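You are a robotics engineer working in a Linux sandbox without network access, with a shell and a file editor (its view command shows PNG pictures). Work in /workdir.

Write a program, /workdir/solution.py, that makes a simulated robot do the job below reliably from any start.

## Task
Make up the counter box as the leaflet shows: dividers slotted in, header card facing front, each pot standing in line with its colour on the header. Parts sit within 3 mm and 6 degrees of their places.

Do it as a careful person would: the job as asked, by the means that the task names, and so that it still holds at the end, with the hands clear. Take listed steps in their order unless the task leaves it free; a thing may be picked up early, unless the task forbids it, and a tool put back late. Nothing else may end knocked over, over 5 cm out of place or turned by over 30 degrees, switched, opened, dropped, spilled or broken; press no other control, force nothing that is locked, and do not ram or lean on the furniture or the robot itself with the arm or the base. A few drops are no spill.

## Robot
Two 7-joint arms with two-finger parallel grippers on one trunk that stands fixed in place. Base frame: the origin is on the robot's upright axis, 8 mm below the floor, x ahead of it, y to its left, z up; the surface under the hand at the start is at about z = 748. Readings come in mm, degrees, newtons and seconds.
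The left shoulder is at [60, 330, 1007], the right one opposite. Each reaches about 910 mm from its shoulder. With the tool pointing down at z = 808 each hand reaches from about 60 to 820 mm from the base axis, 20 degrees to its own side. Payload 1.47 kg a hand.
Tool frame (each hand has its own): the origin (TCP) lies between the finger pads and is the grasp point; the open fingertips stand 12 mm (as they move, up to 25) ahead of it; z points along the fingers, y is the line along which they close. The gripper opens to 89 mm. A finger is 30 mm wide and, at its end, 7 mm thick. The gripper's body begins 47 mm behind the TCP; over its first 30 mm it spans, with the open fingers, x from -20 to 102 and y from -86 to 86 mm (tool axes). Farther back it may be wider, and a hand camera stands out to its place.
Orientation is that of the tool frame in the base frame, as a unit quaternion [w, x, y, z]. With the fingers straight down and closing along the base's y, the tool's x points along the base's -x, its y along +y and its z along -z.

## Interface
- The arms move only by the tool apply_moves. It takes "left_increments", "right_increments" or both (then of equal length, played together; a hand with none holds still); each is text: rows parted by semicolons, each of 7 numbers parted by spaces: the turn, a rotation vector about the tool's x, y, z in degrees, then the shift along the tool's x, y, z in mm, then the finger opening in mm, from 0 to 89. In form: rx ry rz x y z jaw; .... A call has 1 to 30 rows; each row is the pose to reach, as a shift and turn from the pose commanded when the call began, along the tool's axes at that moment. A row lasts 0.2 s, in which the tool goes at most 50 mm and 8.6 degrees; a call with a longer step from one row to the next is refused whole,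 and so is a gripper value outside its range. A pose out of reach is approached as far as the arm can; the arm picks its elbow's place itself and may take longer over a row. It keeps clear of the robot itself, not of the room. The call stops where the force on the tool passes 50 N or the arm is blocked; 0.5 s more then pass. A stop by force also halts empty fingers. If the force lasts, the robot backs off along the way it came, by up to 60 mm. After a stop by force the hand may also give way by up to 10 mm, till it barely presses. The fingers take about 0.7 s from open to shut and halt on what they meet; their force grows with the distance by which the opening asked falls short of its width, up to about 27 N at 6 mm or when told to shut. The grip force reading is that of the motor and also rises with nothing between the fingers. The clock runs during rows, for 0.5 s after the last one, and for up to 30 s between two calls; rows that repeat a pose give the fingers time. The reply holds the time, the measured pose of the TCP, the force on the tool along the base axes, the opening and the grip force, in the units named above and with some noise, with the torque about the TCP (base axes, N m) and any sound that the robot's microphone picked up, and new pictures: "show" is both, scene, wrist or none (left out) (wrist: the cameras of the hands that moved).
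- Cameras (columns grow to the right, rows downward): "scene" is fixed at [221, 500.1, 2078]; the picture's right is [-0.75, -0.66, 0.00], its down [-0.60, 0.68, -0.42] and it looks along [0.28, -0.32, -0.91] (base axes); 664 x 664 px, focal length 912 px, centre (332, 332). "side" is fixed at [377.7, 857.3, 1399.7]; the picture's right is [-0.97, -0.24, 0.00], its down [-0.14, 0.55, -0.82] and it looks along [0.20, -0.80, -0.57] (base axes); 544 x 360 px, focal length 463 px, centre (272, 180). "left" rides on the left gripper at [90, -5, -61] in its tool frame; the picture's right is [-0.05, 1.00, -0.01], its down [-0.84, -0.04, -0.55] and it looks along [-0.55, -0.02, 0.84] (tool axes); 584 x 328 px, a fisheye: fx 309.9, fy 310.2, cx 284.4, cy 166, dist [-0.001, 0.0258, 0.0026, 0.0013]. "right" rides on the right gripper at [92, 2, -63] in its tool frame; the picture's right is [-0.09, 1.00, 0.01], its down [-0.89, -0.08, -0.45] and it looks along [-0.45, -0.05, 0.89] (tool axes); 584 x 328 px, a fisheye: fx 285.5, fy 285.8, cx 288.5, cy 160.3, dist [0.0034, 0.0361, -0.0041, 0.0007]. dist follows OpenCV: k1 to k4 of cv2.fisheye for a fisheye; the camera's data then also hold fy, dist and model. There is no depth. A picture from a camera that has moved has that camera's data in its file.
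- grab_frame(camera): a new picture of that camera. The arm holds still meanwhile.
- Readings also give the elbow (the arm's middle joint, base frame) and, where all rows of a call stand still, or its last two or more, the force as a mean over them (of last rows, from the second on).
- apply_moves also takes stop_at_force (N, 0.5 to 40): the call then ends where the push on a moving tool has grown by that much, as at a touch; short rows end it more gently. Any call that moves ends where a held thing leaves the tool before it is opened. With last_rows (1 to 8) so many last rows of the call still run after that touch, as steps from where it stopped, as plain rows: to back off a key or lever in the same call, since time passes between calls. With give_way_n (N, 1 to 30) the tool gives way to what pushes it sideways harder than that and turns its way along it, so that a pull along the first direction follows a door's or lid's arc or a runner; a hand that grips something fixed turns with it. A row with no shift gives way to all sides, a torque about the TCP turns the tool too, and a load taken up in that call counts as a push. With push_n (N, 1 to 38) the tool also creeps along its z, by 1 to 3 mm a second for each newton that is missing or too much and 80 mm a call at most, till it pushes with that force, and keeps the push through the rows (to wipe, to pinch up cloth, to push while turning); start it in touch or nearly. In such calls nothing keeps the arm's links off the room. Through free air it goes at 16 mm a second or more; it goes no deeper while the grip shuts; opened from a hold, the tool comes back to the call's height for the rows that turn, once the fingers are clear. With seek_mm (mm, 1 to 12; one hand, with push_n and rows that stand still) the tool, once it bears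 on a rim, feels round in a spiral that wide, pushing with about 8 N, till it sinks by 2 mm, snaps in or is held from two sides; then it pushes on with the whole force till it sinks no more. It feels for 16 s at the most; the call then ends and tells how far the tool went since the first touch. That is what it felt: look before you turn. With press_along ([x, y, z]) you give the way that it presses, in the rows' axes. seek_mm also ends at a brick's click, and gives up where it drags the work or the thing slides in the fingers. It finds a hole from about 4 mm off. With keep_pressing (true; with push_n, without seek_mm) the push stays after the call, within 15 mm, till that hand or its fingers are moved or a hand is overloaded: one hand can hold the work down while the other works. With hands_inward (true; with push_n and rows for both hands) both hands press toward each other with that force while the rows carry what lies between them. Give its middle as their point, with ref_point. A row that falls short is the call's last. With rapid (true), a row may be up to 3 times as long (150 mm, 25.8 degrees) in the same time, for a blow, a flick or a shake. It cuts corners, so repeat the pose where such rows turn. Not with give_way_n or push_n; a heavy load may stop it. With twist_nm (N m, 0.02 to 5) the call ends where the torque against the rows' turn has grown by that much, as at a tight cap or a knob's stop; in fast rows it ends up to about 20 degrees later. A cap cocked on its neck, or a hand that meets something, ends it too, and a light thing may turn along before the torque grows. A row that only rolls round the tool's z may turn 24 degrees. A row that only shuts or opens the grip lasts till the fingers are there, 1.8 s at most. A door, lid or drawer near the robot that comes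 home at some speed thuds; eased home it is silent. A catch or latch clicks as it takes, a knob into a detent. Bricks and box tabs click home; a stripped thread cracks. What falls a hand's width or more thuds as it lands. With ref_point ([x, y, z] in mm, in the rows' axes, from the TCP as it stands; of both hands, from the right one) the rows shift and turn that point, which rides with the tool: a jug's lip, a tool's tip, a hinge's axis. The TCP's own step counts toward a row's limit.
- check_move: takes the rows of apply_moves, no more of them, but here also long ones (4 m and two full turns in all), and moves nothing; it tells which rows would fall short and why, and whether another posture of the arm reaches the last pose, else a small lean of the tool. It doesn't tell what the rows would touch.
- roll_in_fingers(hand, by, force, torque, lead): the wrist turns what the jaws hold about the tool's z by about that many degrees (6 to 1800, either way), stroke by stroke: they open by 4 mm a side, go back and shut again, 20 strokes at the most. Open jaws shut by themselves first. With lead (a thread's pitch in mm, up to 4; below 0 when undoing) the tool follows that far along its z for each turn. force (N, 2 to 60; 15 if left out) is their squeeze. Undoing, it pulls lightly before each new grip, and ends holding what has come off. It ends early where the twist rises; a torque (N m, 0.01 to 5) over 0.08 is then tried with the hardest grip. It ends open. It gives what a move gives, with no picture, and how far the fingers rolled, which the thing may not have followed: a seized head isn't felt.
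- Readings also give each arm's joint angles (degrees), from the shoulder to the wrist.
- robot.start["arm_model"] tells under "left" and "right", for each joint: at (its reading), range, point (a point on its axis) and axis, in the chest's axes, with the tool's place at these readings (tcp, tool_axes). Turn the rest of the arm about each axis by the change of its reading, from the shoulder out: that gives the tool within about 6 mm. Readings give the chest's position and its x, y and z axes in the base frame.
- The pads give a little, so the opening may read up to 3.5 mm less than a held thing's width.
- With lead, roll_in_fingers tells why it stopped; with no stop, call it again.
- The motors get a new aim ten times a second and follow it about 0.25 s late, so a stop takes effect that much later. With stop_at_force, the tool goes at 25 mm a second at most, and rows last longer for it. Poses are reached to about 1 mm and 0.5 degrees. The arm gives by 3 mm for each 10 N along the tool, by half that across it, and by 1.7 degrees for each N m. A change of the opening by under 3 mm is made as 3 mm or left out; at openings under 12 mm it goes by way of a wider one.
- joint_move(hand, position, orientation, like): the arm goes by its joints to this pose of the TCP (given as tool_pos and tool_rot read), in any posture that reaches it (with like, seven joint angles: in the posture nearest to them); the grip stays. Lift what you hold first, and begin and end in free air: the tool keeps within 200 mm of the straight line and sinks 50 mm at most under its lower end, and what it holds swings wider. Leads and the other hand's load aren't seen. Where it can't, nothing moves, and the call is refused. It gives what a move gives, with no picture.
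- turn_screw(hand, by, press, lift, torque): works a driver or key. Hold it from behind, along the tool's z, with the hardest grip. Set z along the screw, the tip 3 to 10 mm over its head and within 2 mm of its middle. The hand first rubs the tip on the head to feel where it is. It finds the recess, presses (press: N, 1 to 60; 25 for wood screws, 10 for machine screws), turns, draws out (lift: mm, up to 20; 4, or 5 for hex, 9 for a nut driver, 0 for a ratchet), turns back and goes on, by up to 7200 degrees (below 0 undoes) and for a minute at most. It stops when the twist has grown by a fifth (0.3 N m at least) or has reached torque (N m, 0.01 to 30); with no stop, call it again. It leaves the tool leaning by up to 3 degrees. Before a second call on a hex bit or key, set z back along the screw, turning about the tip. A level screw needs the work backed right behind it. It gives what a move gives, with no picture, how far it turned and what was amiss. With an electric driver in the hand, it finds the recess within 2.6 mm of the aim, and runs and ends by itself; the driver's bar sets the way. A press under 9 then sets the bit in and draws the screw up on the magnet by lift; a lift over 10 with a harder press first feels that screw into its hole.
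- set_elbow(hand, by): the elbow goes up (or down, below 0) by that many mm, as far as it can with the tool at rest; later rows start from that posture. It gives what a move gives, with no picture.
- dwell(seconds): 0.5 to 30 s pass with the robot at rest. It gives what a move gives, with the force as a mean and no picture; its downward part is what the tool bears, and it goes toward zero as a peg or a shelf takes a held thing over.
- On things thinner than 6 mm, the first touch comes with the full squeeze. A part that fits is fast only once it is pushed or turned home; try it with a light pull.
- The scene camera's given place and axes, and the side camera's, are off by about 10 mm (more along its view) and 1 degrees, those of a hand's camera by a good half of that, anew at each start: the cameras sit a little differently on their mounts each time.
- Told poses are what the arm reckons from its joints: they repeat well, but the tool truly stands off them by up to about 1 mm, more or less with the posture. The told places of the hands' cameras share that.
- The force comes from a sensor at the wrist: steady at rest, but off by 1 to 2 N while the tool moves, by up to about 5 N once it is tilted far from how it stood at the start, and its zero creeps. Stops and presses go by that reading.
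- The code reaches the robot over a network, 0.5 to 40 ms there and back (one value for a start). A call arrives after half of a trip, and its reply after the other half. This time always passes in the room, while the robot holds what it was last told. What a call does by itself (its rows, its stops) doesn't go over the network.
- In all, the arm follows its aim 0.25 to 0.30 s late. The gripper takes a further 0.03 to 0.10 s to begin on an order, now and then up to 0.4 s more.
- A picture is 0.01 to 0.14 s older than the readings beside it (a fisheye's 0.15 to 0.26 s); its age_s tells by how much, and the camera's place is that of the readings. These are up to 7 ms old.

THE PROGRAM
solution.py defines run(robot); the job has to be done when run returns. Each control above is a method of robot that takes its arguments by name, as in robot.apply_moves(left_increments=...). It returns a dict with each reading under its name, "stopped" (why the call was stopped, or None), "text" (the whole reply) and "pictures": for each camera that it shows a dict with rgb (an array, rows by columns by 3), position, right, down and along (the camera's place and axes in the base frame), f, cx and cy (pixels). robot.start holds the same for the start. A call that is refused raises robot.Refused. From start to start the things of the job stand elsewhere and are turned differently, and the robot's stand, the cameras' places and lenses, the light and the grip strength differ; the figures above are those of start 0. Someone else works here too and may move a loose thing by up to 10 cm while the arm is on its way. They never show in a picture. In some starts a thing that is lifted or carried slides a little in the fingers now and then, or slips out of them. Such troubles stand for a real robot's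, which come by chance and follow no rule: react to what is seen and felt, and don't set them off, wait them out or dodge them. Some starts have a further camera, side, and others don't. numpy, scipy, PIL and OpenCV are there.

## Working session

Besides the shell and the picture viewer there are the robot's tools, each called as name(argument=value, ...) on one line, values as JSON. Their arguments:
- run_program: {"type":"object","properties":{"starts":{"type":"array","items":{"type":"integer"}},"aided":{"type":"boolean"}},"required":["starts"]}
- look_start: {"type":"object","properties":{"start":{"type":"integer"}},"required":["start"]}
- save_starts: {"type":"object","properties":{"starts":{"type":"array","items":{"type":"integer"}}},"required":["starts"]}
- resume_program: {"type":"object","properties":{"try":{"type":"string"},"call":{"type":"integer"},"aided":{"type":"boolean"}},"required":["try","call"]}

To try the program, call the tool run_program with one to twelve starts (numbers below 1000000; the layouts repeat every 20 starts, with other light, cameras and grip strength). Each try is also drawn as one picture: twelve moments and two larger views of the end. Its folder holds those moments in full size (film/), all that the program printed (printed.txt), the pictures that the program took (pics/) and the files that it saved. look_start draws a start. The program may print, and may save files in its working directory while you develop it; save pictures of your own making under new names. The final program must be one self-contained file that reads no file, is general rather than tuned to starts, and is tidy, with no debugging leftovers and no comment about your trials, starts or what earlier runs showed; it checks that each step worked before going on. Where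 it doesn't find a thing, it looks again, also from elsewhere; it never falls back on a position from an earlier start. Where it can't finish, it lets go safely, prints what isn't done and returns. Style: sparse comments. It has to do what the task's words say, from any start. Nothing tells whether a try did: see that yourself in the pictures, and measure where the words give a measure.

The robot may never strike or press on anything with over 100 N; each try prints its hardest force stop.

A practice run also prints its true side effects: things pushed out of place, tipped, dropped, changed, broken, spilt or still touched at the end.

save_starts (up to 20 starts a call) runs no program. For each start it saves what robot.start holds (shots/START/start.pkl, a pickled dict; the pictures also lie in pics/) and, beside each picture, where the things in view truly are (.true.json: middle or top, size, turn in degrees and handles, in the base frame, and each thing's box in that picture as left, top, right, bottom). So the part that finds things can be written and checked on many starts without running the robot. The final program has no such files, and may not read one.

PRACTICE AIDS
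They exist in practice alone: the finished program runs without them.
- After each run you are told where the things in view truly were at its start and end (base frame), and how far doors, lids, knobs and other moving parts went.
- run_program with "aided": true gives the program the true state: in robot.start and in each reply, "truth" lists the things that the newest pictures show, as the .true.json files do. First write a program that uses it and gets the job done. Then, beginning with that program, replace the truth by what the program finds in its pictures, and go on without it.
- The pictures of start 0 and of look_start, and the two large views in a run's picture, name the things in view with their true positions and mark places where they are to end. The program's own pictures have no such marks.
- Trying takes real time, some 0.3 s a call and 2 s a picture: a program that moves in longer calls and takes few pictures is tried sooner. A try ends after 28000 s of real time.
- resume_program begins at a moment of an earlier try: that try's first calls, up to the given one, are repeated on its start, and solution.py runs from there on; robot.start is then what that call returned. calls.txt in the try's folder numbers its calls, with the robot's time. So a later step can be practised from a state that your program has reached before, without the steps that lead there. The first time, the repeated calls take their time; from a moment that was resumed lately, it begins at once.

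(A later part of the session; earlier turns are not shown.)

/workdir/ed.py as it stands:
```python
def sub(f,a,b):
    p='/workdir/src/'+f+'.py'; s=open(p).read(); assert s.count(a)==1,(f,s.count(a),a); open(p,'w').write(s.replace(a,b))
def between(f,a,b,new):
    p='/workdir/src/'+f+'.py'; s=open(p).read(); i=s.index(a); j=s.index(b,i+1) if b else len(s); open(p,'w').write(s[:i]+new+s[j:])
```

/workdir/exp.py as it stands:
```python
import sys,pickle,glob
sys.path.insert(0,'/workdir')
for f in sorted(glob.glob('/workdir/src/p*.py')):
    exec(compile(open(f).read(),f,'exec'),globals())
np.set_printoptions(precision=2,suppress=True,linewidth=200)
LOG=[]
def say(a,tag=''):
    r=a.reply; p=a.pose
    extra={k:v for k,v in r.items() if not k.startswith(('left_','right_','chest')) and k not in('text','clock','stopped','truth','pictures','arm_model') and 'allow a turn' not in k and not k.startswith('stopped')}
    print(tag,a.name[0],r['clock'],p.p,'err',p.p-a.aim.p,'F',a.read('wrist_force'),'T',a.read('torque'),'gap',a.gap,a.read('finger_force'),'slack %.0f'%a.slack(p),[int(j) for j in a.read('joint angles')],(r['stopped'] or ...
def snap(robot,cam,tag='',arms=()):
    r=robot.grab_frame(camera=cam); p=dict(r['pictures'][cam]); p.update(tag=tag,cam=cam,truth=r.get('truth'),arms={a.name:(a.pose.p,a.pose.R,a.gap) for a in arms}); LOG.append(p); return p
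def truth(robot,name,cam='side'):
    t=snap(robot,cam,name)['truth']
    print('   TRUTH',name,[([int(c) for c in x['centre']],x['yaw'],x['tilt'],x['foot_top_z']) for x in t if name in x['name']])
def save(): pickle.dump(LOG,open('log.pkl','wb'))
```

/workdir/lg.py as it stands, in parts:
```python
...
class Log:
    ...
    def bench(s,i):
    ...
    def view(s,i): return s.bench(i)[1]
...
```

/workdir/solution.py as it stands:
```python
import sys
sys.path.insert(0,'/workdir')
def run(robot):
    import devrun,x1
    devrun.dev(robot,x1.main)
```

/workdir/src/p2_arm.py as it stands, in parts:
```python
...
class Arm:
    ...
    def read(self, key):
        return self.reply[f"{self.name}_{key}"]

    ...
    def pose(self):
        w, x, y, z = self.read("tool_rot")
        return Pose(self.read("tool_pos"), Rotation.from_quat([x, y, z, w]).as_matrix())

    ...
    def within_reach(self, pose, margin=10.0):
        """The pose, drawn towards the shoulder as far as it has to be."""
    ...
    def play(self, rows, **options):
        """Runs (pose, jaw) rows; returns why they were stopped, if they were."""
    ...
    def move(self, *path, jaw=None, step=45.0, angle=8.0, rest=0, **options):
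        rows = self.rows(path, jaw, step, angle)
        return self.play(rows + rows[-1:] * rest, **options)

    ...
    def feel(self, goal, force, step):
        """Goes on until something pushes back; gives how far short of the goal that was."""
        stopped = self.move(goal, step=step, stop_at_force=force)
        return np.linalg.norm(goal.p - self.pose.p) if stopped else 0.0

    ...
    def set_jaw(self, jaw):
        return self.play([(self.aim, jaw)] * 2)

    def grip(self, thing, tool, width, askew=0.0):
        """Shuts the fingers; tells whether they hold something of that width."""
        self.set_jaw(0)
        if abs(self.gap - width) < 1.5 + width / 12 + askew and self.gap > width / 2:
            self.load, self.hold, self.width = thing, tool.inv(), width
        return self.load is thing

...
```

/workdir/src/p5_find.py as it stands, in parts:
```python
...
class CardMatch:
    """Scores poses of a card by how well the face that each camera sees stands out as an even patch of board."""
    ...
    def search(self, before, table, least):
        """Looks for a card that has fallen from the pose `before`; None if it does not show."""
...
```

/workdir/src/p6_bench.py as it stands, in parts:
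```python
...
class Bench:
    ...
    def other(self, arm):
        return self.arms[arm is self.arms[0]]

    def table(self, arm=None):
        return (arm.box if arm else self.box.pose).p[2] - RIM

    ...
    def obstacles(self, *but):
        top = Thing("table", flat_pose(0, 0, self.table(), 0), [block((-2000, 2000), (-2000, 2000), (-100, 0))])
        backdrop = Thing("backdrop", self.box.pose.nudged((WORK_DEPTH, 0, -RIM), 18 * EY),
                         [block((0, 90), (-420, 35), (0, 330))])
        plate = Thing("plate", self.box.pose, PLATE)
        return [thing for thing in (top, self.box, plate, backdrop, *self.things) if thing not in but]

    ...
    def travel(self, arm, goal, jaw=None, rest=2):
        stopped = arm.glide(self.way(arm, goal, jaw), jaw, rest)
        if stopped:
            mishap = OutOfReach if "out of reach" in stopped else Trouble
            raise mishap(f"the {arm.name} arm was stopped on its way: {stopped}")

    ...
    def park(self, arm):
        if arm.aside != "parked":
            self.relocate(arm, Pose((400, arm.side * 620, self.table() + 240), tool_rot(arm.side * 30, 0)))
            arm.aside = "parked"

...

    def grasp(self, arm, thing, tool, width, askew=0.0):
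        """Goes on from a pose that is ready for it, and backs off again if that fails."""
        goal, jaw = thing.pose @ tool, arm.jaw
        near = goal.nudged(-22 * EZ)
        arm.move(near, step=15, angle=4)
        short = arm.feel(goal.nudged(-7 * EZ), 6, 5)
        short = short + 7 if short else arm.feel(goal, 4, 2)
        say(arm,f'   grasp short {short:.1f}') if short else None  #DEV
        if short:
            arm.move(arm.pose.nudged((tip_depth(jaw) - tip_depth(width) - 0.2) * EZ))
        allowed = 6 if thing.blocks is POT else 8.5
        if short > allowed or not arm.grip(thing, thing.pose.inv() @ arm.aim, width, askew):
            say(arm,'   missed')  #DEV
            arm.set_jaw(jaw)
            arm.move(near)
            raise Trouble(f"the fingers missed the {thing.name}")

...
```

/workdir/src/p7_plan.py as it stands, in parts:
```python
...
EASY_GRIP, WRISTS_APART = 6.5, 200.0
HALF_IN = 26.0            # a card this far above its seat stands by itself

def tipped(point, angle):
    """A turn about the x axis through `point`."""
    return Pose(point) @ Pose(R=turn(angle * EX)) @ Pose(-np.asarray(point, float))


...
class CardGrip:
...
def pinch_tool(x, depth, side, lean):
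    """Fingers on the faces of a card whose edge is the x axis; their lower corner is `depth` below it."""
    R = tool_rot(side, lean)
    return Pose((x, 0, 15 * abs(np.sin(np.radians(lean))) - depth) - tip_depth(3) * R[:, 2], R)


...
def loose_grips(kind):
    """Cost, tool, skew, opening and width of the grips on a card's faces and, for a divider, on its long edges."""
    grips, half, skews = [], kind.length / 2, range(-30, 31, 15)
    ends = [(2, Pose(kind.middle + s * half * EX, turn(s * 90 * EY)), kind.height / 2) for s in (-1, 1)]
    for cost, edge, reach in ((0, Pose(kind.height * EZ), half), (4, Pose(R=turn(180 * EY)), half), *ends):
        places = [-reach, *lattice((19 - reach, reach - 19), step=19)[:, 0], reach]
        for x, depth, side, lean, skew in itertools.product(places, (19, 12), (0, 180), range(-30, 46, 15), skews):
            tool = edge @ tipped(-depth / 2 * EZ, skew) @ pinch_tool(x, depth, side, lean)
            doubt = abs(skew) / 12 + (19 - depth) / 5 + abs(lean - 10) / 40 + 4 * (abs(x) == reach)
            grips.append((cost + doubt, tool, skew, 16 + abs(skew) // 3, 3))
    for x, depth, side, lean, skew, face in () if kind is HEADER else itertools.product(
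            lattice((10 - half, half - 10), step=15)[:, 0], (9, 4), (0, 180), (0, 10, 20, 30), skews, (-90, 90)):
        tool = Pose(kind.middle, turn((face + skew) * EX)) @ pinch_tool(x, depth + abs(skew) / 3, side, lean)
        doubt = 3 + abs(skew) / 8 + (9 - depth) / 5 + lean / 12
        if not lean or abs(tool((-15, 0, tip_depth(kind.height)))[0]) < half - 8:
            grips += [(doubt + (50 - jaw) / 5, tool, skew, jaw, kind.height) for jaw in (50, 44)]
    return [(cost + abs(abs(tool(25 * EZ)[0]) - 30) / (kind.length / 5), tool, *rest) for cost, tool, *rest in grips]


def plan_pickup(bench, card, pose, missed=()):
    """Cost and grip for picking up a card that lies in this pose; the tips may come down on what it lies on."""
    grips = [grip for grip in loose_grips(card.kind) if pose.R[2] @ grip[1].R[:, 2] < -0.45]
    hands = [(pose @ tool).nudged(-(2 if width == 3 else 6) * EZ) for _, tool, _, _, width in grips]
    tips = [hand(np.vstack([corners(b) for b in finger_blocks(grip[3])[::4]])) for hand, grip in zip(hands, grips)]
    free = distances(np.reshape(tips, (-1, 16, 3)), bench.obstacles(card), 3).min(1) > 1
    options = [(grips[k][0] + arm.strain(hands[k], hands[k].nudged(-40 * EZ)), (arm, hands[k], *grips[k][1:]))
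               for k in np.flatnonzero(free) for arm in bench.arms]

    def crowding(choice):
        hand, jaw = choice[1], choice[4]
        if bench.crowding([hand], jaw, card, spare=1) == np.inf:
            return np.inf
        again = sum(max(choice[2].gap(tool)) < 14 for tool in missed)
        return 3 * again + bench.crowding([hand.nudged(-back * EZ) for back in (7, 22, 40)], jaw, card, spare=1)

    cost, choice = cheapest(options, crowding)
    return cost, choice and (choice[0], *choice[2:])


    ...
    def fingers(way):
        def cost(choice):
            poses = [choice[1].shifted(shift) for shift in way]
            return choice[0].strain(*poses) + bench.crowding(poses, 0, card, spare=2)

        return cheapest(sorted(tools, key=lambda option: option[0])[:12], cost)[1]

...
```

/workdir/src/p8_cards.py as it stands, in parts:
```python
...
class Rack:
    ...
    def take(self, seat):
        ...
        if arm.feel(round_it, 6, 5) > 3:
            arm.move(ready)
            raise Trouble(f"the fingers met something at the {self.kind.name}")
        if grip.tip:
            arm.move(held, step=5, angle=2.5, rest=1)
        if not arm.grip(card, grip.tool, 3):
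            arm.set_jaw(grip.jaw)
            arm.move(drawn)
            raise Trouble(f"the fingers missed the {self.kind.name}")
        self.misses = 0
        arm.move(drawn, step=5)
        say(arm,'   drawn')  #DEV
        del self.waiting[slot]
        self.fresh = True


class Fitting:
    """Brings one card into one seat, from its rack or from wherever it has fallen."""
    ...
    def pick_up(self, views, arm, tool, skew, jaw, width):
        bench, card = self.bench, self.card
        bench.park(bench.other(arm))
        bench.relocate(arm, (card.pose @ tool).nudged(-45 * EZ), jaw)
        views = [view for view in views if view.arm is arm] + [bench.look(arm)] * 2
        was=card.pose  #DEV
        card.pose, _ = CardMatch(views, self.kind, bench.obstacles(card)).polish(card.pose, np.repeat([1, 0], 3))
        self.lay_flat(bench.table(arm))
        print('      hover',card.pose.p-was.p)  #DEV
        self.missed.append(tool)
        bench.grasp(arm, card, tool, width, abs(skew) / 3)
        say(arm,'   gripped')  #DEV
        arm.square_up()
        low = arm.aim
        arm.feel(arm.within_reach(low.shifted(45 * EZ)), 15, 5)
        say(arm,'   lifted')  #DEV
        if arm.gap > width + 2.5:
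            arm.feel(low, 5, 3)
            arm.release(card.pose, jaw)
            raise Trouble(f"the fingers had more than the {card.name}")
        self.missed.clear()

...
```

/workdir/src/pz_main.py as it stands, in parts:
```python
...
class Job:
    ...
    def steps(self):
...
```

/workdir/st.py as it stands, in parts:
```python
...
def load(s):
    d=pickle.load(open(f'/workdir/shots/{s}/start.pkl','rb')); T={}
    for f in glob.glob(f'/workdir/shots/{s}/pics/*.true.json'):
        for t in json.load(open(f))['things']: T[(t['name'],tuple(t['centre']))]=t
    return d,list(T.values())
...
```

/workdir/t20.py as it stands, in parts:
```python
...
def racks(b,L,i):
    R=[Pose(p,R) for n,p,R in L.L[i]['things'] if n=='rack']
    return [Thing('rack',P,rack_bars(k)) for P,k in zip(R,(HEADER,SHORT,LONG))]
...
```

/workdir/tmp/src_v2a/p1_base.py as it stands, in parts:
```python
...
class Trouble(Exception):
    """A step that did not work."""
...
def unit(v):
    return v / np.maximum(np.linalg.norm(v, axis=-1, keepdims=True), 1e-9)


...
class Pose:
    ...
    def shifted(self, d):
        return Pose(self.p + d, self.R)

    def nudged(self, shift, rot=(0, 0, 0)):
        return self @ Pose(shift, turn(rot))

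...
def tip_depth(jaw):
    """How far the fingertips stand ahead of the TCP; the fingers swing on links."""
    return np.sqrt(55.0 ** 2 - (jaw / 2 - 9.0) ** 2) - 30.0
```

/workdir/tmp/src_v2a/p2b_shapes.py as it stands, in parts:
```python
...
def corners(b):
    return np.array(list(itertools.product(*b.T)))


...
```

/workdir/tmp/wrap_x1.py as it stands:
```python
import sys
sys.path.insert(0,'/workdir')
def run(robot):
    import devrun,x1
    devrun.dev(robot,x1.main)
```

```bash
cd /workdir && for s in 161 164; do echo == $s; awk '/TEST drop header/{p=1} p' runs/030_start$s/out.txt | grep "TRUE new head\|TROUBLE\|rescue\|pickup cost\|Stopped\|##" | cut -c1-150 | head -32; done
```

```text
== 161
TROUBLE test drop
   TRUE new header card [755. 183. 759.] yaw -67.0 tilt 95 [739.0, 779.0] in box [124. 185. -30.]
   rescue: card at [754. 183. 759.] 113 95
   pickup cost inf
   rescue plan red pot [655. 109. 776.] axis [0. 0. 1.] left 3.6 slant 0 jaw 58 tips [ 0.  0. 42.] z [ 0.  0. -1.] rest 0.5
   pic 153 rescue l call 743 t 1110.3 [20, 37, 0, 81, 0, 60, -24]
   rescue: card at [754. 184. 759.] 113 95
   pickup cost inf
TROUBLE no hand can get at the header card
   rescue: card at [754. 183. 759.] 113 95
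   pickup cost inf
TROUBLE no hand can get at the header card
   rescue: card at [754. 183. 759.] 113 95
   pickup cost inf
TROUBLE no hand can get at the header card
   rescue: card at [754. 183. 759.] 113 95
   pickup cost inf
TROUBLE no hand can get at the header card
   rescue: card at [754. 183. 759.] 113 95
   pickup cost inf
TROUBLE no hand can get at the header card
   rescue: card at [754. 183. 759.] 113 95
   pickup cost inf
TROUBLE no hand can get at the header card
   rescue: card at [754. 183. 759.] 113 95
   pickup cost inf
TROUBLE no hand can get at the header card
Stopped: no hand can get at the header card. Not done: the header card, the last check of the pots.
== 164
TROUBLE test drop
   TRUE new header card [778.  23. 758.] yaw -66.0 tilt 96 [737.0, 779.0] in box [154. 133. -29.]
   rescue: card at [779.  24. 758.] 114 96
   pickup cost inf
   rescue plan red pot [648.   5. 774.] axis [0. 0. 1.] right 3.5 slant 0 jaw 58 tips [ 0.  0. 42.] z [ 0.  0. -1.] rest 0.4
   pic 116 rescue r call 579 t 875.6 [29, 48, 0, 63, 0, 67, -15]
   rescue: card at [779.  24. 758.] 114 96
   pickup cost inf
TROUBLE no hand can get at the header card
   rescue: card at [779.  24. 758.] 114 96
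   pickup cost inf
TROUBLE no hand can get at the header card
   rescue: card at [779.  24. 758.] 114 95
   pickup cost inf
TROUBLE no hand can get at the header card
   rescue: card at [779.  24. 758.] 114 96
   pickup cost inf
TROUBLE no hand can get at the header card
   rescue: card at [779.  24. 758.] 114 96
   pickup cost inf
TROUBLE no hand can get at the header card
   rescue: card at [779.  24. 758.] 114 96
   pickup cost inf
TROUBLE no hand can get at the header card
   rescue: card at [779.  24. 758.] 114 96
   pickup cost inf
TROUBLE no hand can get at the header card
Stopped: no hand can get at the header card. Not done: the header card, the last check of the pots.
```

View /workdir/runs/030_start161/film.png

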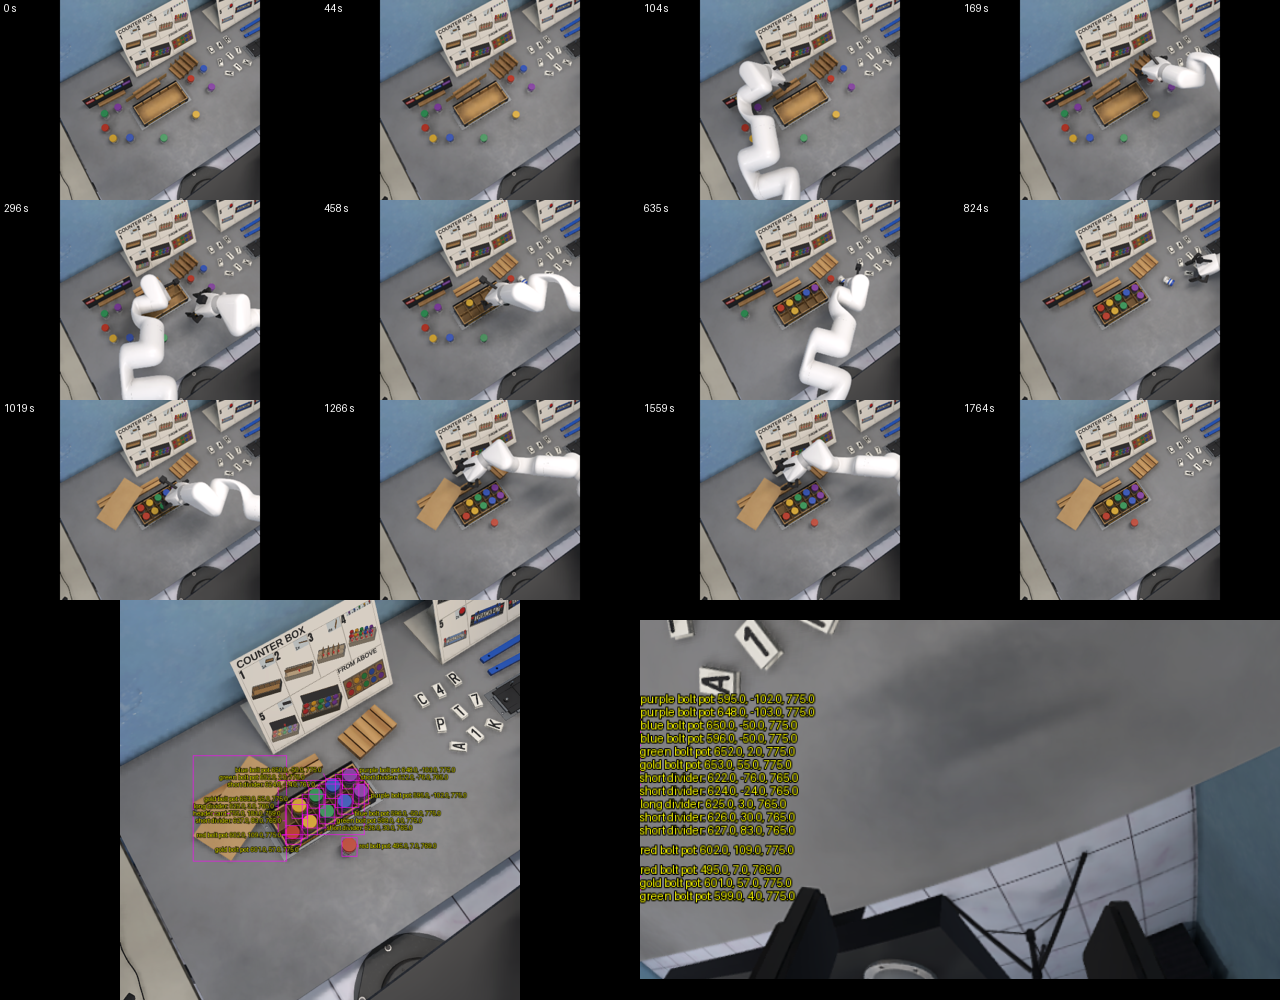

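```bash
cd /workdir && cat > t50.py <<'E'
"""header poses at logged rescues and their pickup plans"""
from lg import *
import exp
def headers(pats):
  for d in sorted(f for p in pats for f in glob.glob(f'runs/{p}/out.txt')):
    run=d.split('/')[1]
    if 'card header' not in open(d).read(): continue
    L=Log(run)
    for i in range(60,len(L)):
        T=[t for t in L.L[i].get('truth') or [] if t['name']=='header card']
        if L.L[i]['tag']=='views_round' and T and T[0]['tilt']>3 and not L.L[i]['hold']:
            T=T[0]; b=L.bench(i)[0]; c=[t for t in b.things if t.kind is HEADER][0]; V=[L.view(j) for j in range(i,i+6) if L.L[j]['tag']=='views_round']
            import io,contextlib
            with contextlib.redirect_stdout(io.StringIO()): P=CardMatch(V,HEADER,b.obstacles(c)).search(c.pose,b.table(),0)
            b2=L.bench(min(i+6,len(L)-2))[0]
            yield run,i,min(i+6,len(L)-2),P.p,P.R; break
if __name__=='__main__':
    import pickle
    H=list(headers(['022_*','029_*','030_*'])); pickle.dump(H,open('tmp/headers.pkl','wb')); print(len(H))
E
python t50.py
cat > t51.py <<'E'
from lg import *
import pickle,exp
def each():
  for run,i,j,p,R in pickle.load(open('tmp/headers.pkl','rb')):
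    if len(sys.argv)>1 and not any(a in run for a in sys.argv[1:]): continue
    b=Log(run).bench(j)[0]; c=[t for t in b.things if t.kind is HEADER][0]; c.pose=Pose(p,R); yield run,b,c
if __name__=='__main__':
  for run,b,c in each():
    t0=time.time(); cost,g=plan_pickup(b,c,c.pose); C=b.box.pose.inv()(c.pose(corners(HEADER.block)))[[0,1,5,4]]+RIM*EZ
    print(run,'box',b.box.pose.p[:2].round(),C.round().astype(int).tolist(),round(cost,1),g and (g[0].name,g[1](24*EZ).round(),g[2:]),'%.1fs'%(time.time()-t0))
E
python t51.py
```

```text
Traceback (most recent call last):
  File "/workdir/t50.py", line 19, in <module>
    H=list(headers(['022_*','029_*','030_*'])); pickle.dump(H,open('tmp/headers.pkl','wb')); print(len(H))
  File "/workdir/t50.py", line 16, in headers
    yield run,i,min(i+6,len(L)-2),P.p,P.R; break
                                  ^^^
AttributeError: 'NoneType' object has no attribute 'p'
Traceback (most recent call last):
  File "/workdir/t51.py", line 8, in <module>
    for run,b,c in each():
                   ~~~~^^
  File "/workdir/t51.py", line 4, in each
    for run,i,j,p,R in pickle.load(open('tmp/headers.pkl','rb')):
                                   ~~~~^^^^^^^^^^^^^^^^^^^^^^^^
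FileNotFoundError: [Errno 2] No such file or directory: 'tmp/headers.pkl'
```

```bash
cd /workdir && python - <<'E'
s=open('t50.py').read()
s=s.replace("            b2=L.bench(min(i+6,len(L)-2))[0]\n","            if P is None or np.linalg.norm(P(HEADER.middle)-T['centre'])>6: print('miss',run,i); break\n")
open('t50.py','w').write(s)
E
python t50.py; python t51.py
```

```text
miss 022_start126 95
miss 030_start163 110
15
022_start111 box [632. -18.] [[225, 19, 38], [102, -4, 39], [53, 257, 1], [176, 280, 0]] inf None 0.4s
022_start122 box [644.   9.] [[176, -9, 25], [63, 36, 52], [155, 286, 29], [269, 241, 1]] 3.3 ('left', array([ 27.,   3., 111.]), (30, 26, 3)) 0.1s
022_start123 box [638.  -7.] [[148, 57, 25], [34, 64, 76], [39, 331, 52], [153, 324, 1]] 1.5 ('right', array([ 26.,   1., 111.]), (15, 21, 3)) 0.1s
029_start161 box [625.   3.] [[183, 69, 47], [61, 52, 69], [17, 312, 24], [139, 329, 2]] 2.9 ('right', array([ 44.,   3., 111.]), (30, 26, 3)) 0.1s
029_start162 box [644.  10.] [[120, -126, 3], [27, -126, 86], [28, 142, 86], [121, 142, 2]] 2.3 ('right', array([ 27.,   0., 113.]), (0, 16, 3)) 0.3s
029_start165 box [585.  24.] [[202, 64, 25], [323, 83, 2], [280, 348, 0], [159, 328, 23]] 9.3 ('left', array([130.,   1.,  19.]), (-30, 26, 3)) 0.1s
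029_start166 box [ 593. -161.] [[288, 94, 19], [181, 29, 20], [43, 259, 21], [150, 323, 20]] inf None 0.0s
029_start167 box [607.   3.] [[194, 76, 2], [70, 84, 14], [89, 352, 12], [213, 343, -1]] inf None 0.0s
030_start161 box [625.   3.] [[234, 91, 39], [122, 38, 29], [9, 279, 4], [122, 333, 14]] inf None 0.0s
030_start162 box [644.  10.] [[120, -140, 10], [20, -133, 85], [32, 134, 77], [132, 127, 2]] 3.6 ('left', array([-62.,   0., 121.]), (0, 16, 3)) 0.2s
030_start164 box [ 616. -101.] [[271, 47, 40], [161, -12, 29], [38, 224, 1], [147, 283, 12]] inf None 0.0s
030_start165 box [585.  24.] [[193, 72, 20], [74, 50, 52], [26, 314, 52], [145, 335, 21]] 1.6 ('right', array([ 27.,   2., 107.]), (15, 21, 3)) 0.1s
030_start168 box [616. -29.] [[165, 128, 62], [40, 127, 54], [43, 390, 2], [168, 390, 9]] 2.8 ('right', array([-27.,   3., 111.]), (30, 26, 3)) 0.1s
030_start169 box [621. -34.] [[100, -130, 1], [35, -130, 107], [33, 138, 107], [99, 138, 0]] 0.3 ('left', array([-26.,  -0., 110.]), (0, 16, 3)) 0.3s
030_start170 box [ 615. -138.] [[195, 65, 7], [82, 40, 54], [23, 302, 49], [136, 326, 1]] 1.9 ('right', array([ 44.,   2., 107.]), (15, 21, 3)) 0.1s
```

```bash
cd /workdir && python - <<'E'
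from ed import *
sub('p7_plan','''            grips.append((cost + doubt, tool, skew, 16 + abs(skew) // 3, 3))
''','''            grips.append((cost + doubt, tool, skew, 16 + abs(skew) // 3, 3))
        for x, depth, side, lean, face in itertools.product(places[1:-1], (16, 12, 8), (0, 180), (-20, 0, 20), (-1, 1)):
            tool = edge @ tipped(0 * EZ, face * SCOOP) @ pinch_tool(x, depth, side, lean).shifted(-12 * face * EY)
            grips += [(cost + 12 - depth / 2 + abs(lean) / 8, tool, SCOOP, 30, 3)] * (kind is HEADER)
''')
sub('p7_plan','''HALF_IN = 26.0 ''','''SCOOP = 45                # at this skew a finger goes under a lying card and raises it before the grip shuts
HALF_IN = 26.0 ''')
sub('p6_bench','''    def grasp(self, arm, thing, tool, width, askew=0.0):''','''    def grasp(self, arm, thing, tool, width, askew=0.0, scoop=None):''')
between('p6_bench','''        allowed = 6 if thing.blocks''','''            raise Trouble(f"the fingers missed''','''        held, there = thing.pose.inv() @ arm.aim, short <= (6 if thing.blocks is POT else 8.5)
        if there and scoop is not None:
            arm.feel(arm.within_reach(arm.aim.shifted(scoop)), 8, 5)
            say(arm,'   rescue scooped')  #DEV
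        if not there or not arm.grip(thing, held, width, askew):
            say(arm,'   missed')  #DEV
            arm.set_jaw(jaw)
            arm.move(arm.aim.nudged(-22 * EZ))
''')
sub('p8_cards','''        bench.grasp(arm, card, tool, width, abs(skew) / 3)
''','''        bench.grasp(arm, card, tool, width, abs(skew) / 3, scoop_lift(card, tool) if skew == SCOOP else None)
''')
sub('p7_plan','''def plan_pickup(''','''def scoop_lift(card, tool):
    """The shift of the hand that tilts a lying card about its far edge."""
    inward = unit(tool.R[:, 1] * [1, 0, 1])
    across = card.pose.R @ inward * 2 * (inward @ (card.kind.middle - tool(tip_depth(3) * EZ)))
    return 0.2 * across * [1, 1, 0] + 0.55 * np.linalg.norm(across) * EZ


def plan_pickup(''')
E
sed -i "s/g\[2:\]),'%.1fs'/g[2:],g[2]==45 and scoop_lift(c,g[1]).round()),'%.1fs'/" t51.py; python t51.py
```

```text
022_start111 box [632. -18.] [[225, 19, 38], [102, -4, 39], [53, 257, 1], [176, 280, 0]] 10.6 ('right', array([-118.,   -1.,   89.]), (45, 30, 3), array([ -5.,  46., 130.])) 0.8s
022_start122 box [644.   9.] [[176, -9, 25], [63, 36, 52], [155, 286, 29], [269, 241, 1]] 3.3 ('left', array([ 27.,   3., 111.]), (30, 26, 3), False) 0.2s
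022_start123 box [638.  -7.] [[148, 57, 25], [34, 64, 76], [39, 331, 52], [153, 324, 1]] 1.5 ('right', array([ 26.,   1., 111.]), (15, 21, 3), False) 0.2s
029_start161 box [625.   3.] [[183, 69, 47], [61, 52, 69], [17, 312, 24], [139, 329, 2]] 2.9 ('right', array([ 44.,   3., 111.]), (30, 26, 3), False) 0.1s
029_start162 box [644.  10.] [[120, -126, 3], [27, -126, 86], [28, 142, 86], [121, 142, 2]] 2.3 ('right', array([ 27.,   0., 113.]), (0, 16, 3), False) 0.3s
029_start165 box [585.  24.] [[202, 64, 25], [323, 83, 2], [280, 348, 0], [159, 328, 23]] 9.3 ('left', array([130.,   1.,  19.]), (-30, 26, 3), False) 0.1s
029_start166 box [ 593. -161.] [[288, 94, 19], [181, 29, 20], [43, 259, 21], [150, 323, 20]] 5.7 ('left', array([ 97.,   2., 106.]), (45, 30, 3), array([15.,  7., 47.])) 0.1s
029_start167 box [607.   3.] [[194, 76, 2], [70, 84, 14], [89, 352, 12], [213, 343, -1]] inf None 0.1s
030_start161 box [625.   3.] [[234, 91, 39], [122, 38, 29], [9, 279, 4], [122, 333, 14]] inf None 0.2s
030_start162 box [644.  10.] [[120, -140, 10], [20, -133, 85], [32, 134, 77], [132, 127, 2]] 3.6 ('left', array([-62.,   0., 121.]), (0, 16, 3), False) 0.2s
030_start164 box [ 616. -101.] [[271, 47, 40], [161, -12, 29], [38, 224, 1], [147, 283, 12]] inf None 0.2s
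030_start165 box [585.  24.] [[193, 72, 20], [74, 50, 52], [26, 314, 52], [145, 335, 21]] 1.6 ('right', array([ 27.,   2., 107.]), (15, 21, 3), False) 0.2s
030_start168 box [616. -29.] [[165, 128, 62], [40, 127, 54], [43, 390, 2], [168, 390, 9]] 2.8 ('right', array([-27.,   3., 111.]), (30, 26, 3), False) 0.1s
030_start169 box [621. -34.] [[100, -130, 1], [35, -130, 107], [33, 138, 107], [99, 138, 0]] 0.3 ('left', array([-26.,  -0., 110.]), (0, 16, 3), False) 0.3s
030_start170 box [ 615. -138.] [[195, 65, 7], [82, 40, 54], [23, 302, 49], [136, 326, 1]] 1.9 ('right', array([ 44.,   2., 107.]), (15, 21, 3), False) 0.2s
```

```bash
cd /workdir && python - <<'E'
from ed import *
between('p7_plan','''        for x, depth, side, lean, face in itertools.product(places[1:-1]''','''    for x, depth, side, lean, skew, face in ()''','''        for x, depth, side, lean, (skew, jaw), face in () if kind is not HEADER else itertools.product(
                places[1:-1], (16, 12, 8), (0, 180), (-20, 0, 20), SCOOPS.items(), (-1, 1)):
            tool = tipped(0 * EZ, face * skew) @ pinch_tool(x, depth, side, lean).shifted(face * (3 - jaw / 2) * EY)
            grips.append((cost + 6 + skew / 8 - depth / 2 + abs(lean) / 8, edge @ tool, skew, jaw, 3))
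''')
between('p7_plan','SCOOP = 45','HALF_IN =','''SCOOPS = {45: 30, 60: 42}  # skew and opening with which one finger goes under a lying card and raises it
''')
between('p7_plan','def scoop_lift','def plan_pickup','''def scoop_lift(card, tool, skew):
    """The shift of the hand that tilts a lying card about its far edge, nearly into line with the fingers."""
    inward, angle = unit(tool.R[:, 1] * [1, 0, 1]), np.radians(skew - 13)
    across = card.pose.R @ inward * 2 * (inward @ (card.kind.middle - tool(tip_depth(3) * EZ)))
    return (1.08 - np.cos(angle)) * across * [1, 1, 0] + np.sin(angle) * (np.linalg.norm(across) + 30) * EZ


''')
sub('p8_cards','scoop_lift(card, tool) if skew == SCOOP else None','scoop_lift(card, tool, skew) if skew in SCOOPS else None')
E
sed -i "s/g\[2\]==45 and scoop_lift(c,g\[1\])/g[2]>=45 and scoop_lift(c,g[1],g[2])/" t51.py; python t51.py 111 166 167 030_start161 164 029_start165
```

```text
022_start111 box [632. -18.] [[225, 19, 38], [102, -4, 39], [53, 257, 1], [176, 280, 0]] 10.3 ('right', array([-118.,   -1.,   89.]), (45, 30, 3), array([ -5.,  54., 141.])) 0.9s
029_start165 box [585.  24.] [[202, 64, 25], [323, 83, 2], [280, 348, 0], [159, 328, 23]] 9.2 ('left', array([-115.,   -2.,   19.]), (45, 30, 3), array([19.,  4., 61.])) 0.2s
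029_start166 box [ 593. -161.] [[288, 94, 19], [181, 29, 20], [43, 259, 21], [150, 323, 20]] 5.4 ('left', array([ 97.,   2., 106.]), (45, 30, 3), array([18.,  9., 61.])) 0.2s
029_start167 box [607.   3.] [[194, 76, 2], [70, 84, 14], [89, 352, 12], [213, 343, -1]] 9.9 ('left', array([-27.,  -2., 106.]), (60, 42, 3), array([34.,  1., 85.])) 0.1s
030_start161 box [625.   3.] [[234, 91, 39], [122, 38, 29], [9, 279, 4], [122, 333, 14]] 14.4 ('left', array([  9.,  -7., 108.]), (60, 42, 3), array([33., 14., 88.])) 0.3s
030_start164 box [ 616. -101.] [[271, 47, 40], [161, -12, 29], [38, 224, 1], [147, 283, 12]] inf None 0.3s
```

```bash
cd /workdir && cat > x2.py <<'E'
from devrun import *
N=[0]; rng=np.random.default_rng(0)
_slot=Fitting.slot_in
def slot_in(self,arm):
    """test rig: drops the header near its rack"""
    if self.kind is not HEADER or N[0]>=4: return _slot(self,arm)
    N[0]+=1; b=self.bench; b.park(b.other(arm))
    P=self.racks[HEADER].base.pose.shifted((rng.uniform(-50,-10),rng.uniform(-20,10),rng.uniform(35,75))).nudged((0,0,0),(rng.uniform(-25,-3),0,0))
    b.travel(arm,arm.within_reach(P@arm.hold.inv()))
    thing,arm.load=arm.load,None; arm.set_jaw(17); arm.play([(arm.aim,17)]*3); arm.move(arm.within_reach(arm.aim.nudged(-50*EZ)))
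    print('TEST drop',N[0]); thing.pose=arm.pose.nudged(50*EZ)@arm.hold; raise Trouble('test drop')
Fitting.slot_in=slot_in
def main(robot):
    global rng
    rng=np.random.default_rng(zlib.crc32(robot.start['pictures']['scene']['rgb'].tobytes()))
    job=Job(robot); steps=[(n,f,12 if 'header' in n else t) for n,f,t in job.steps() if 'short' not in n]
    job.steps=lambda:steps; job.run()
E
sed 's/x1/x2/g' tmp/wrap_x1.py > tmp/wrap_x2.py; cat tmp/wrap_x2.py; cp tmp/wrap_x2.py solution.py; cat score.py | head -40
```

```text
import sys
sys.path.insert(0,'/workdir')
def run(robot):
    import devrun,x2
    devrun.dev(robot,x2.main)
import numpy as np,re,sys
def judge(T):
    """errors of the true end state against the layout that the dividers give"""
    S=sorted([np.array(t['centre']) for t in T if 'short' in t['name']],key=lambda c:-c[1]); L=[t for t in T if 'long' in t['name']]
    if len(S)!=4 or not L: return 'incomplete'
    S=np.array(S); o=S.mean(0); ey=(S[0]-S[3])*3+(S[1]-S[2]); ey[2]=0; ey/=np.linalg.norm(ey); ex=np.array([ey[1],-ey[0],0]); R=np.array([ex,ey,[0,0,1]])
    z=np.median([*S[:,2],L[0]['centre'][2]]); o[2]=z
    out={}
    def add(k,t,place,extra=0):
        d=R@(np.array(t['centre'])-o)-place; out.setdefault(k,[]).append((float(np.linalg.norm(d)),t.get('tilt',0)))
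    for t in T:
        n=t['name']; l=R@(np.array(t['centre'])-o)
        if 'long' in n: add('long',t,[0,0,0])
        elif 'short' in n: add('short',t,[0,min((-79.5,-26.5,26.5,79.5),key=lambda y:abs(y-l[1])),0])
        elif 'head' in n: add('head',t,[60,0,43.5])
        elif 'pot' in n: add('pot',t,[26.5*np.sign(l[0]),(2-['red','gold','green','blue','purple'].index(n.split()[0]))*53,10])
    ok=len(out.get('pot',[]))==10 and 'head' in out and all(d<3 and a<6 for v in out.values() for d,a in v)
    return ('GOOD ' if ok else 'BAD ')+' '.join(f"{k} {max(d for d,a in v):.1f}"+(f"/{max(a for d,a in v)}deg" if max(a for d,a in v) else '') for k,v in out.items())+f" pots {len(out.get('pot',[]))}"
if __name__=='__main__':
    for line in sys.stdin:
        T=[dict(name=m[0].strip(),centre=[float(v) for v in m[1].split(',')]) for m in re.findall(r'([a-z ]+) middle \[([^\]]*)\]',line)]
        if T: print(judge(T))
```

```bash
cd /workdir && sed -i "s/ for n,f,t in job.steps() if 'short' not in n\]/ for n,f,t in job.steps()]/" x2.py && tail -3 x2.py
```

```text
    rng=np.random.default_rng(zlib.crc32(robot.start['pictures']['scene']['rgb'].tobytes()))
    job=Job(robot); steps=[(n,f,12 if 'header' in n else t) for n,f,t in job.steps()]
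    job.steps=lambda:steps; job.run()
```

run_program(starts=[171,172,173,174,175,176], aided=true)

```text
start 171: the program ran to its end; ended at 1349 s after 911 calls; force stops 0; side effects: none; picture: runs/031_start171/film.png
truly, at the start (base frame, mm): long divider middle [772.0, 7.0, 762.0], turned 70.0 degrees; short divider middle [727.0, -222.0, 762.0], turned -169.0 degrees; short divider middle [734.0, -257.0, 762.0], turned -169.0 degrees; short divider middle [741.0, -293.0, 762.0], turned -169.0 degrees; short divider middle [748.0, -328.0, 762.0], turned -169.0 degrees; header card middle [880.0, 147.0, 805.0], turned -84.0 degrees; red bolt pot middle [686.0, 257.0, 766.0], turned -90.0 degrees; red bolt pot middle [638.0, -212.0, 766.0], turned -63.0 degrees; gold bolt pot middle [448.0, -195.0, 766.0], turned -43.0 degrees; gold bolt pot middle [484.0, 203.0, 766.0], turned 17.0 degrees; green bolt pot middle [605.0, 211.0, 766.0], turned 111.0 degrees; green bolt pot middle [740.0, 266.0, 766.0], turned 94.0 degrees; blue bolt pot middle [620.0, -310.0, 766.0], turned 141.0 degrees; blue bolt pot middle [656.0, 200.0, 766.0], turned 169.0 degrees; purple bolt pot middle [746.0, 209.0, 766.0], turned -163.0 degrees; purple bolt pot middle [546.0, -315.0, 766.0], turned -107.0 degrees
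truly, at the end (base frame, mm): long divider middle [631.0, -18.0, 763.0], turned 85.0 degrees; short divider middle [638.0, 61.0, 763.0], turned 175.0 degrees; short divider middle [633.0, 9.0, 763.0], turned 175.0 degrees; short divider middle [628.0, -45.0, 763.0], turned 175.0 degrees; short divider middle [624.0, -98.0, 763.0], turned 175.0 degrees; header card middle [691.0, -23.0, 806.0], turned -95.0 degrees; red bolt pot middle [614.0, 90.0, 773.0], turned -134.0 degrees; red bolt pot middle [667.0, 85.0, 773.0], turned -3.0 degrees; gold bolt pot middle [662.0, 32.0, 773.0], turned -43.0 degrees; gold bolt pot middle [610.0, 38.0, 773.0], turned 17.0 degrees; green bolt pot middle [659.0, -20.0, 773.0], turned 50.0 degrees; green bolt pot middle [605.0, -16.0, 773.0], turned 94.0 degrees; blue bolt pot middle [653.0, -74.0, 773.0], turned 141.0 degrees; blue bolt pot middle [601.0, -69.0, 773.0], turned 154.0 degrees; purple bolt pot middle [595.0, -121.0, 773.0], turned 152.0 degrees; purple bolt pot middle [648.0, -127.0, 773.0], turned -46.0 degrees
END ok GOOD long 0.4 short 0.9 head 0.9 pot 1.9 pots 10

start 172: the program ran to its end; ended at 2473 s after 1618 calls; force stops 0; side effects: none; picture: runs/031_start172/film.png
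truly, at the start (base frame, mm): long divider middle [712.0, -23.0, 771.0], turned 82.0 degrees; short divider middle [735.0, -200.0, 771.0], turned -172.0 degrees; short divider middle [740.0, -235.0, 771.0], turned -172.0 degrees; short divider middle [745.0, -271.0, 771.0], turned -172.0 degrees; short divider middle [750.0, -307.0, 771.0], turned -172.0 degrees; header card middle [775.0, 196.0, 814.0], turned -67.0 degrees; red bolt pot middle [599.0, 262.0, 775.0], turned -90.0 degrees; red bolt pot middle [621.0, -209.0, 775.0], turned -42.0 degrees; gold bolt pot middle [476.0, -154.0, 775.0], turned -26.0 degrees; gold bolt pot middle [430.0, 163.0, 775.0], turned 25.0 degrees; green bolt pot middle [443.0, 66.0, 775.0], turned 93.0 degrees; green bolt pot middle [674.0, 280.0, 775.0], turned 122.0 degrees; blue bolt pot middle [627.0, -295.0, 775.0], turned 132.0 degrees; blue bolt pot middle [613.0, 202.0, 775.0], turned -176.0 degrees; purple bolt pot middle [675.0, 217.0, 775.0], turned -153.0 degrees; purple bolt pot middle [486.0, -248.0, 775.0], turned -136.0 degrees
truly, at the end (base frame, mm): long divider middle [593.0, -14.0, 772.0], turned 92.0 degrees; short divider middle [590.0, 65.0, 772.0], turned -178.0 degrees; short divider middle [592.0, 13.0, 772.0], turned -178.0 degrees; short divider middle [594.0, -40.0, 772.0], turned -178.0 degrees; short divider middle [596.0, -93.0, 772.0], turned -178.0 degrees; header card middle [829.0, 180.0, 763.0], turned -79.0 degrees; red bolt pot middle [563.0, 91.0, 782.0], turned -135.0 degrees; red bolt pot middle [609.0, 85.0, 782.0], turned 15.0 degrees; gold bolt pot middle [619.0, 40.0, 782.0], turned -25.0 degrees; gold bolt pot middle [565.0, 38.0, 782.0], turned 26.0 degrees; green bolt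 pot middle [620.0, -13.0, 782.0], turned 36.0 degrees; green bolt pot middle [567.0, -14.0, 782.0], turned 58.0 degrees; blue bolt pot middle [621.0, -66.0, 782.0], turned 133.0 degrees; blue bolt pot middle [568.0, -68.0, 782.0], turned -131.0 degrees; purple bolt pot middle [623.0, -120.0, 782.0], turned -154.0 degrees; purple bolt pot middle [571.0, -122.0, 782.0], turned 59.0 degrees
END ok BAD long 0.2 short 0.7 head 265.3/80deg pot 10.4 pots 10

start 173: the program ran to its end; ended at 1374 s after 909 calls; force stops 0; side effects: none; picture: runs/031_start173/film.png
truly, at the start (base frame, mm): long divider middle [754.0, -152.0, 765.0], turned 93.0 degrees; short divider middle [727.0, -391.0, 765.0], turned 173.0 degrees; short divider middle [723.0, -426.0, 765.0], turned 173.0 degrees; short divider middle [718.0, -462.0, 765.0], turned 173.0 degrees; short divider middle [714.0, -498.0, 765.0], turned 173.0 degrees; header card middle [887.0, 28.0, 809.0], turned -100.0 degrees; red bolt pot middle [678.0, 170.0, 769.0], turned -176.0 degrees; red bolt pot middle [618.0, -349.0, 769.0], turned -61.0 degrees; gold bolt pot middle [472.0, -301.0, 769.0], turned -37.0 degrees; gold bolt pot middle [497.0, 42.0, 769.0], turned 50.0 degrees; green bolt pot middle [592.0, 107.0, 769.0], turned 77.0 degrees; green bolt pot middle [810.0, 129.0, 769.0], turned 127.0 degrees; blue bolt pot middle [611.0, -436.0, 769.0], turned 168.0 degrees; blue bolt pot middle [662.0, 108.0, 769.0], turned -174.0 degrees; purple bolt pot middle [745.0, 64.0, 769.0], turned -176.0 degrees; purple bolt pot middle [547.0, -414.0, 769.0], turned -152.0 degrees
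truly, at the end (base frame, mm): long divider middle [623.0, -129.0, 766.0], turned 82.0 degrees; short divider middle [633.0, -51.0, 766.0], turned 172.0 degrees; short divider middle [626.0, -103.0, 766.0], turned 172.0 degrees; short divider middle [619.0, -156.0, 766.0], turned 172.0 degrees; short divider middle [612.0, -208.0, 766.0], turned 172.0 degrees; header card middle [683.0, -137.0, 810.0], turned -98.0 degrees; red bolt pot middle [612.0, -20.0, 776.0], turned 123.0 degrees; red bolt pot middle [663.0, -28.0, 776.0], turned -16.0 degrees; gold bolt pot middle [656.0, -80.0, 776.0], turned -53.0 degrees; gold bolt pot middle [605.0, -73.0, 776.0], turned 36.0 degrees; green bolt pot middle [649.0, -132.0, 776.0], turned 122.0 degrees; green bolt pot middle [598.0, -126.0, 776.0], turned 37.0 degrees; blue bolt pot middle [643.0, -186.0, 776.0], turned 153.0 degrees; blue bolt pot middle [590.0, -178.0, 776.0], turned 156.0 degrees; purple bolt pot middle [582.0, -231.0, 776.0], turned -161.0 degrees; purple bolt pot middle [635.0, -239.0, 776.0], turned -105.0 degrees
END ok GOOD long 0.7 short 0.3 head 1.2 pot 2.0 pots 10

start 174: the program ran to its end; ended at 1364 s after 947 calls; force stops 0; side effects: none; picture: runs/031_start174/film.png
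truly, at the start (base frame, mm): long divider middle [776.0, -254.0, 770.0], turned 91.0 degrees; short divider middle [729.0, -451.0, 770.0], turned 158.0 degrees; short divider middle [715.0, -484.0, 770.0], turned 158.0 degrees; short divider middle [702.0, -518.0, 770.0], turned 158.0 degrees; short divider middle [688.0, -551.0, 770.0], turned 158.0 degrees; header card middle [871.0, -54.0, 814.0], turned -100.0 degrees; red bolt pot middle [711.0, 99.0, 774.0], turned -71.0 degrees; red bolt pot middle [609.0, -401.0, 774.0], turned -60.0 degrees; gold bolt pot middle [477.0, -348.0, 774.0], turned -36.0 degrees; gold bolt pot middle [646.0, 61.0, 774.0], turned 15.0 degrees; green bolt pot middle [557.0, -17.0, 774.0], turned -26.0 degrees; green bolt pot middle [781.0, 42.0, 774.0], turned 118.0 degrees; blue bolt pot middle [611.0, -492.0, 774.0], turned 117.0 degrees; blue bolt pot middle [682.0, 18.0, 774.0], turned 52.0 degrees; purple bolt pot middle [751.0, -23.0, 774.0], turned 130.0 degrees; purple bolt pot middle [470.0, -484.0, 774.0], turned -174.0 degrees
truly, at the end (base frame, mm): long divider middle [626.0, -205.0, 771.0], turned 78.0 degrees; short divider middle [642.0, -127.0, 771.0], turned 168.0 degrees; short divider middle [631.0, -179.0, 771.0], turned 168.0 degrees; short divider middle [620.0, -231.0, 771.0], turned 168.0 degrees; short divider middle [610.0, -283.0, 771.0], turned 168.0 degrees; header card middle [686.0, -218.0, 815.0], turned -102.0 degrees; red bolt pot middle [622.0, -95.0, 781.0], turned -41.0 degrees; red bolt pot middle [676.0, -107.0, 781.0], turned -103.0 degrees; gold bolt pot middle [664.0, -158.0, 781.0], turned -37.0 degrees; gold bolt pot middle [611.0, -147.0, 781.0], turned 16.0 degrees; green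 bolt pot middle [653.0, -210.0, 781.0], turned 20.0 degrees; green bolt pot middle [601.0, -199.0, 781.0], turned 163.0 degrees; blue bolt pot middle [642.0, -263.0, 781.0], turned 117.0 degrees; blue bolt pot middle [590.0, -251.0, 781.0], turned 37.0 degrees; purple bolt pot middle [579.0, -303.0, 781.0], turned 130.0 degrees; purple bolt pot middle [630.0, -314.0, 781.0], turned 112.0 degrees
END ok GOOD long 0.2 short 0.4 head 1.8 pot 3.0 pots 10

start 175: the program ran to its end; ended at 1538 s after 1024 calls; force stops 0; side effects: none; picture: runs/031_start175/film.png
truly, at the start (base frame, mm): long divider middle [739.0, -31.0, 769.0], turned 85.0 degrees; short divider middle [746.0, -227.0, 769.0], turned 177.0 degrees; short divider middle [744.0, -262.0, 769.0], turned 177.0 degrees; short divider middle [742.0, -298.0, 769.0], turned 177.0 degrees; short divider middle [740.0, -334.0, 769.0], turned 177.0 degrees; header card middle [845.0, 159.0, 812.0], turned -95.0 degrees; red bolt pot middle [662.0, 254.0, 773.0], turned -110.0 degrees; red bolt pot middle [631.0, -222.0, 773.0], turned 113.0 degrees; gold bolt pot middle [473.0, -211.0, 773.0], turned -15.0 degrees; gold bolt pot middle [585.0, 260.0, 773.0], turned 12.0 degrees; green bolt pot middle [514.0, 115.0, 773.0], turned 55.0 degrees; green bolt pot middle [759.0, 299.0, 773.0], turned 89.0 degrees; blue bolt pot middle [625.0, -312.0, 773.0], turned -54.0 degrees; blue bolt pot middle [558.0, 211.0, 773.0], turned 174.0 degrees; purple bolt pot middle [738.0, 171.0, 773.0], turned -168.0 degrees; purple bolt pot middle [554.0, -245.0, 773.0], turned -145.0 degrees
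truly, at the end (base frame, mm): long divider middle [623.0, -22.0, 770.0], turned 87.0 degrees; short divider middle [628.0, 57.0, 770.0], turned 177.0 degrees; short divider middle [625.0, 4.0, 770.0], turned 177.0 degrees; short divider middle [621.0, -48.0, 770.0], turned 177.0 degrees; short divider middle [619.0, -101.0, 770.0], turned 177.0 degrees; header card middle [684.0, -26.0, 813.0], turned -93.0 degrees; red bolt pot middle [603.0, 86.0, 780.0], turned -155.0 degrees; red bolt pot middle [657.0, 83.0, 780.0], turned 154.0 degrees; gold bolt pot middle [654.0, 29.0, 780.0], turned -16.0 degrees; gold bolt pot middle [600.0, 32.0, 780.0], turned 12.0 degrees; green bolt pot middle [652.0, -24.0, 780.0], turned 115.0 degrees; green bolt pot middle [597.0, -21.0, 780.0], turned 14.0 degrees; blue bolt pot middle [647.0, -77.0, 780.0], turned -54.0 degrees; blue bolt pot middle [594.0, -74.0, 780.0], turned 144.0 degrees; purple bolt pot middle [592.0, -126.0, 780.0], turned 146.0 degrees; purple bolt pot middle [644.0, -130.0, 780.0], turned -85.0 degrees
END ok GOOD long 0.2 short 0.8 head 1.1 pot 2.3 pots 10

start 176: the program ran to its end; ended at 1728 s after 1125 calls; force stops 0; side effects: none; picture: runs/031_start176/film.png
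truly, at the start (base frame, mm): long divider middle [754.0, -114.0, 766.0], turned 80.0 degrees; short divider middle [737.0, -349.0, 766.0], turned 166.0 degrees; short divider middle [728.0, -383.0, 766.0], turned 166.0 degrees; short divider middle [719.0, -418.0, 766.0], turned 166.0 degrees; short divider middle [711.0, -453.0, 766.0], turned 166.0 degrees; header card middle [821.0, 109.0, 809.0], turned -94.0 degrees; red bolt pot middle [682.0, 155.0, 770.0], turned -87.0 degrees; red bolt pot middle [610.0, -312.0, 770.0], turned -47.0 degrees; gold bolt pot middle [555.0, -305.0, 770.0], turned -24.0 degrees; gold bolt pot middle [499.0, 49.0, 770.0], turned 6.0 degrees; green bolt pot middle [468.0, 1.0, 770.0], turned -8.0 degrees; green bolt pot middle [708.0, 229.0, 770.0], turned 32.0 degrees; blue bolt pot middle [614.0, -402.0, 770.0], turned 94.0 degrees; blue bolt pot middle [618.0, 115.0, 770.0], turned 171.0 degrees; purple bolt pot middle [732.0, 95.0, 770.0], turned -178.0 degrees; purple bolt pot middle [432.0, -360.0, 770.0], turned -140.0 degrees
truly, at the end (base frame, mm): long divider middle [621.0, -104.0, 767.0], turned 84.0 degrees; short divider middle [629.0, -26.0, 767.0], turned 174.0 degrees; short divider middle [624.0, -78.0, 767.0], turned 174.0 degrees; short divider middle [618.0, -131.0, 767.0], turned 173.0 degrees; short divider middle [611.0, -184.0, 767.0], turned 173.0 degrees; header card middle [680.0, -110.0, 810.0], turned -96.0 degrees; red bolt pot middle [607.0, 4.0, 777.0], turned -131.0 degrees; red bolt pot middle [659.0, -2.0, 777.0], turned 40.0 degrees; gold bolt pot middle [653.0, -55.0, 777.0], turned -24.0 degrees; gold bolt pot middle [600.0, -48.0, 777.0], turned -21.0 degrees; green bolt pot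 middle [647.0, -107.0, 777.0], turned 52.0 degrees; green bolt pot middle [594.0, -101.0, 777.0], turned -12.0 degrees; blue bolt pot middle [641.0, -161.0, 777.0], turned 94.0 degrees; blue bolt pot middle [588.0, -154.0, 777.0], turned 157.0 degrees; purple bolt pot middle [636.0, -213.0, 777.0], turned -149.0 degrees; purple bolt pot middle [583.0, -207.0, 777.0], turned 59.0 degrees
END ok GOOD long 0.9 short 0.7 head 1.6 pot 1.2 pots 10
```

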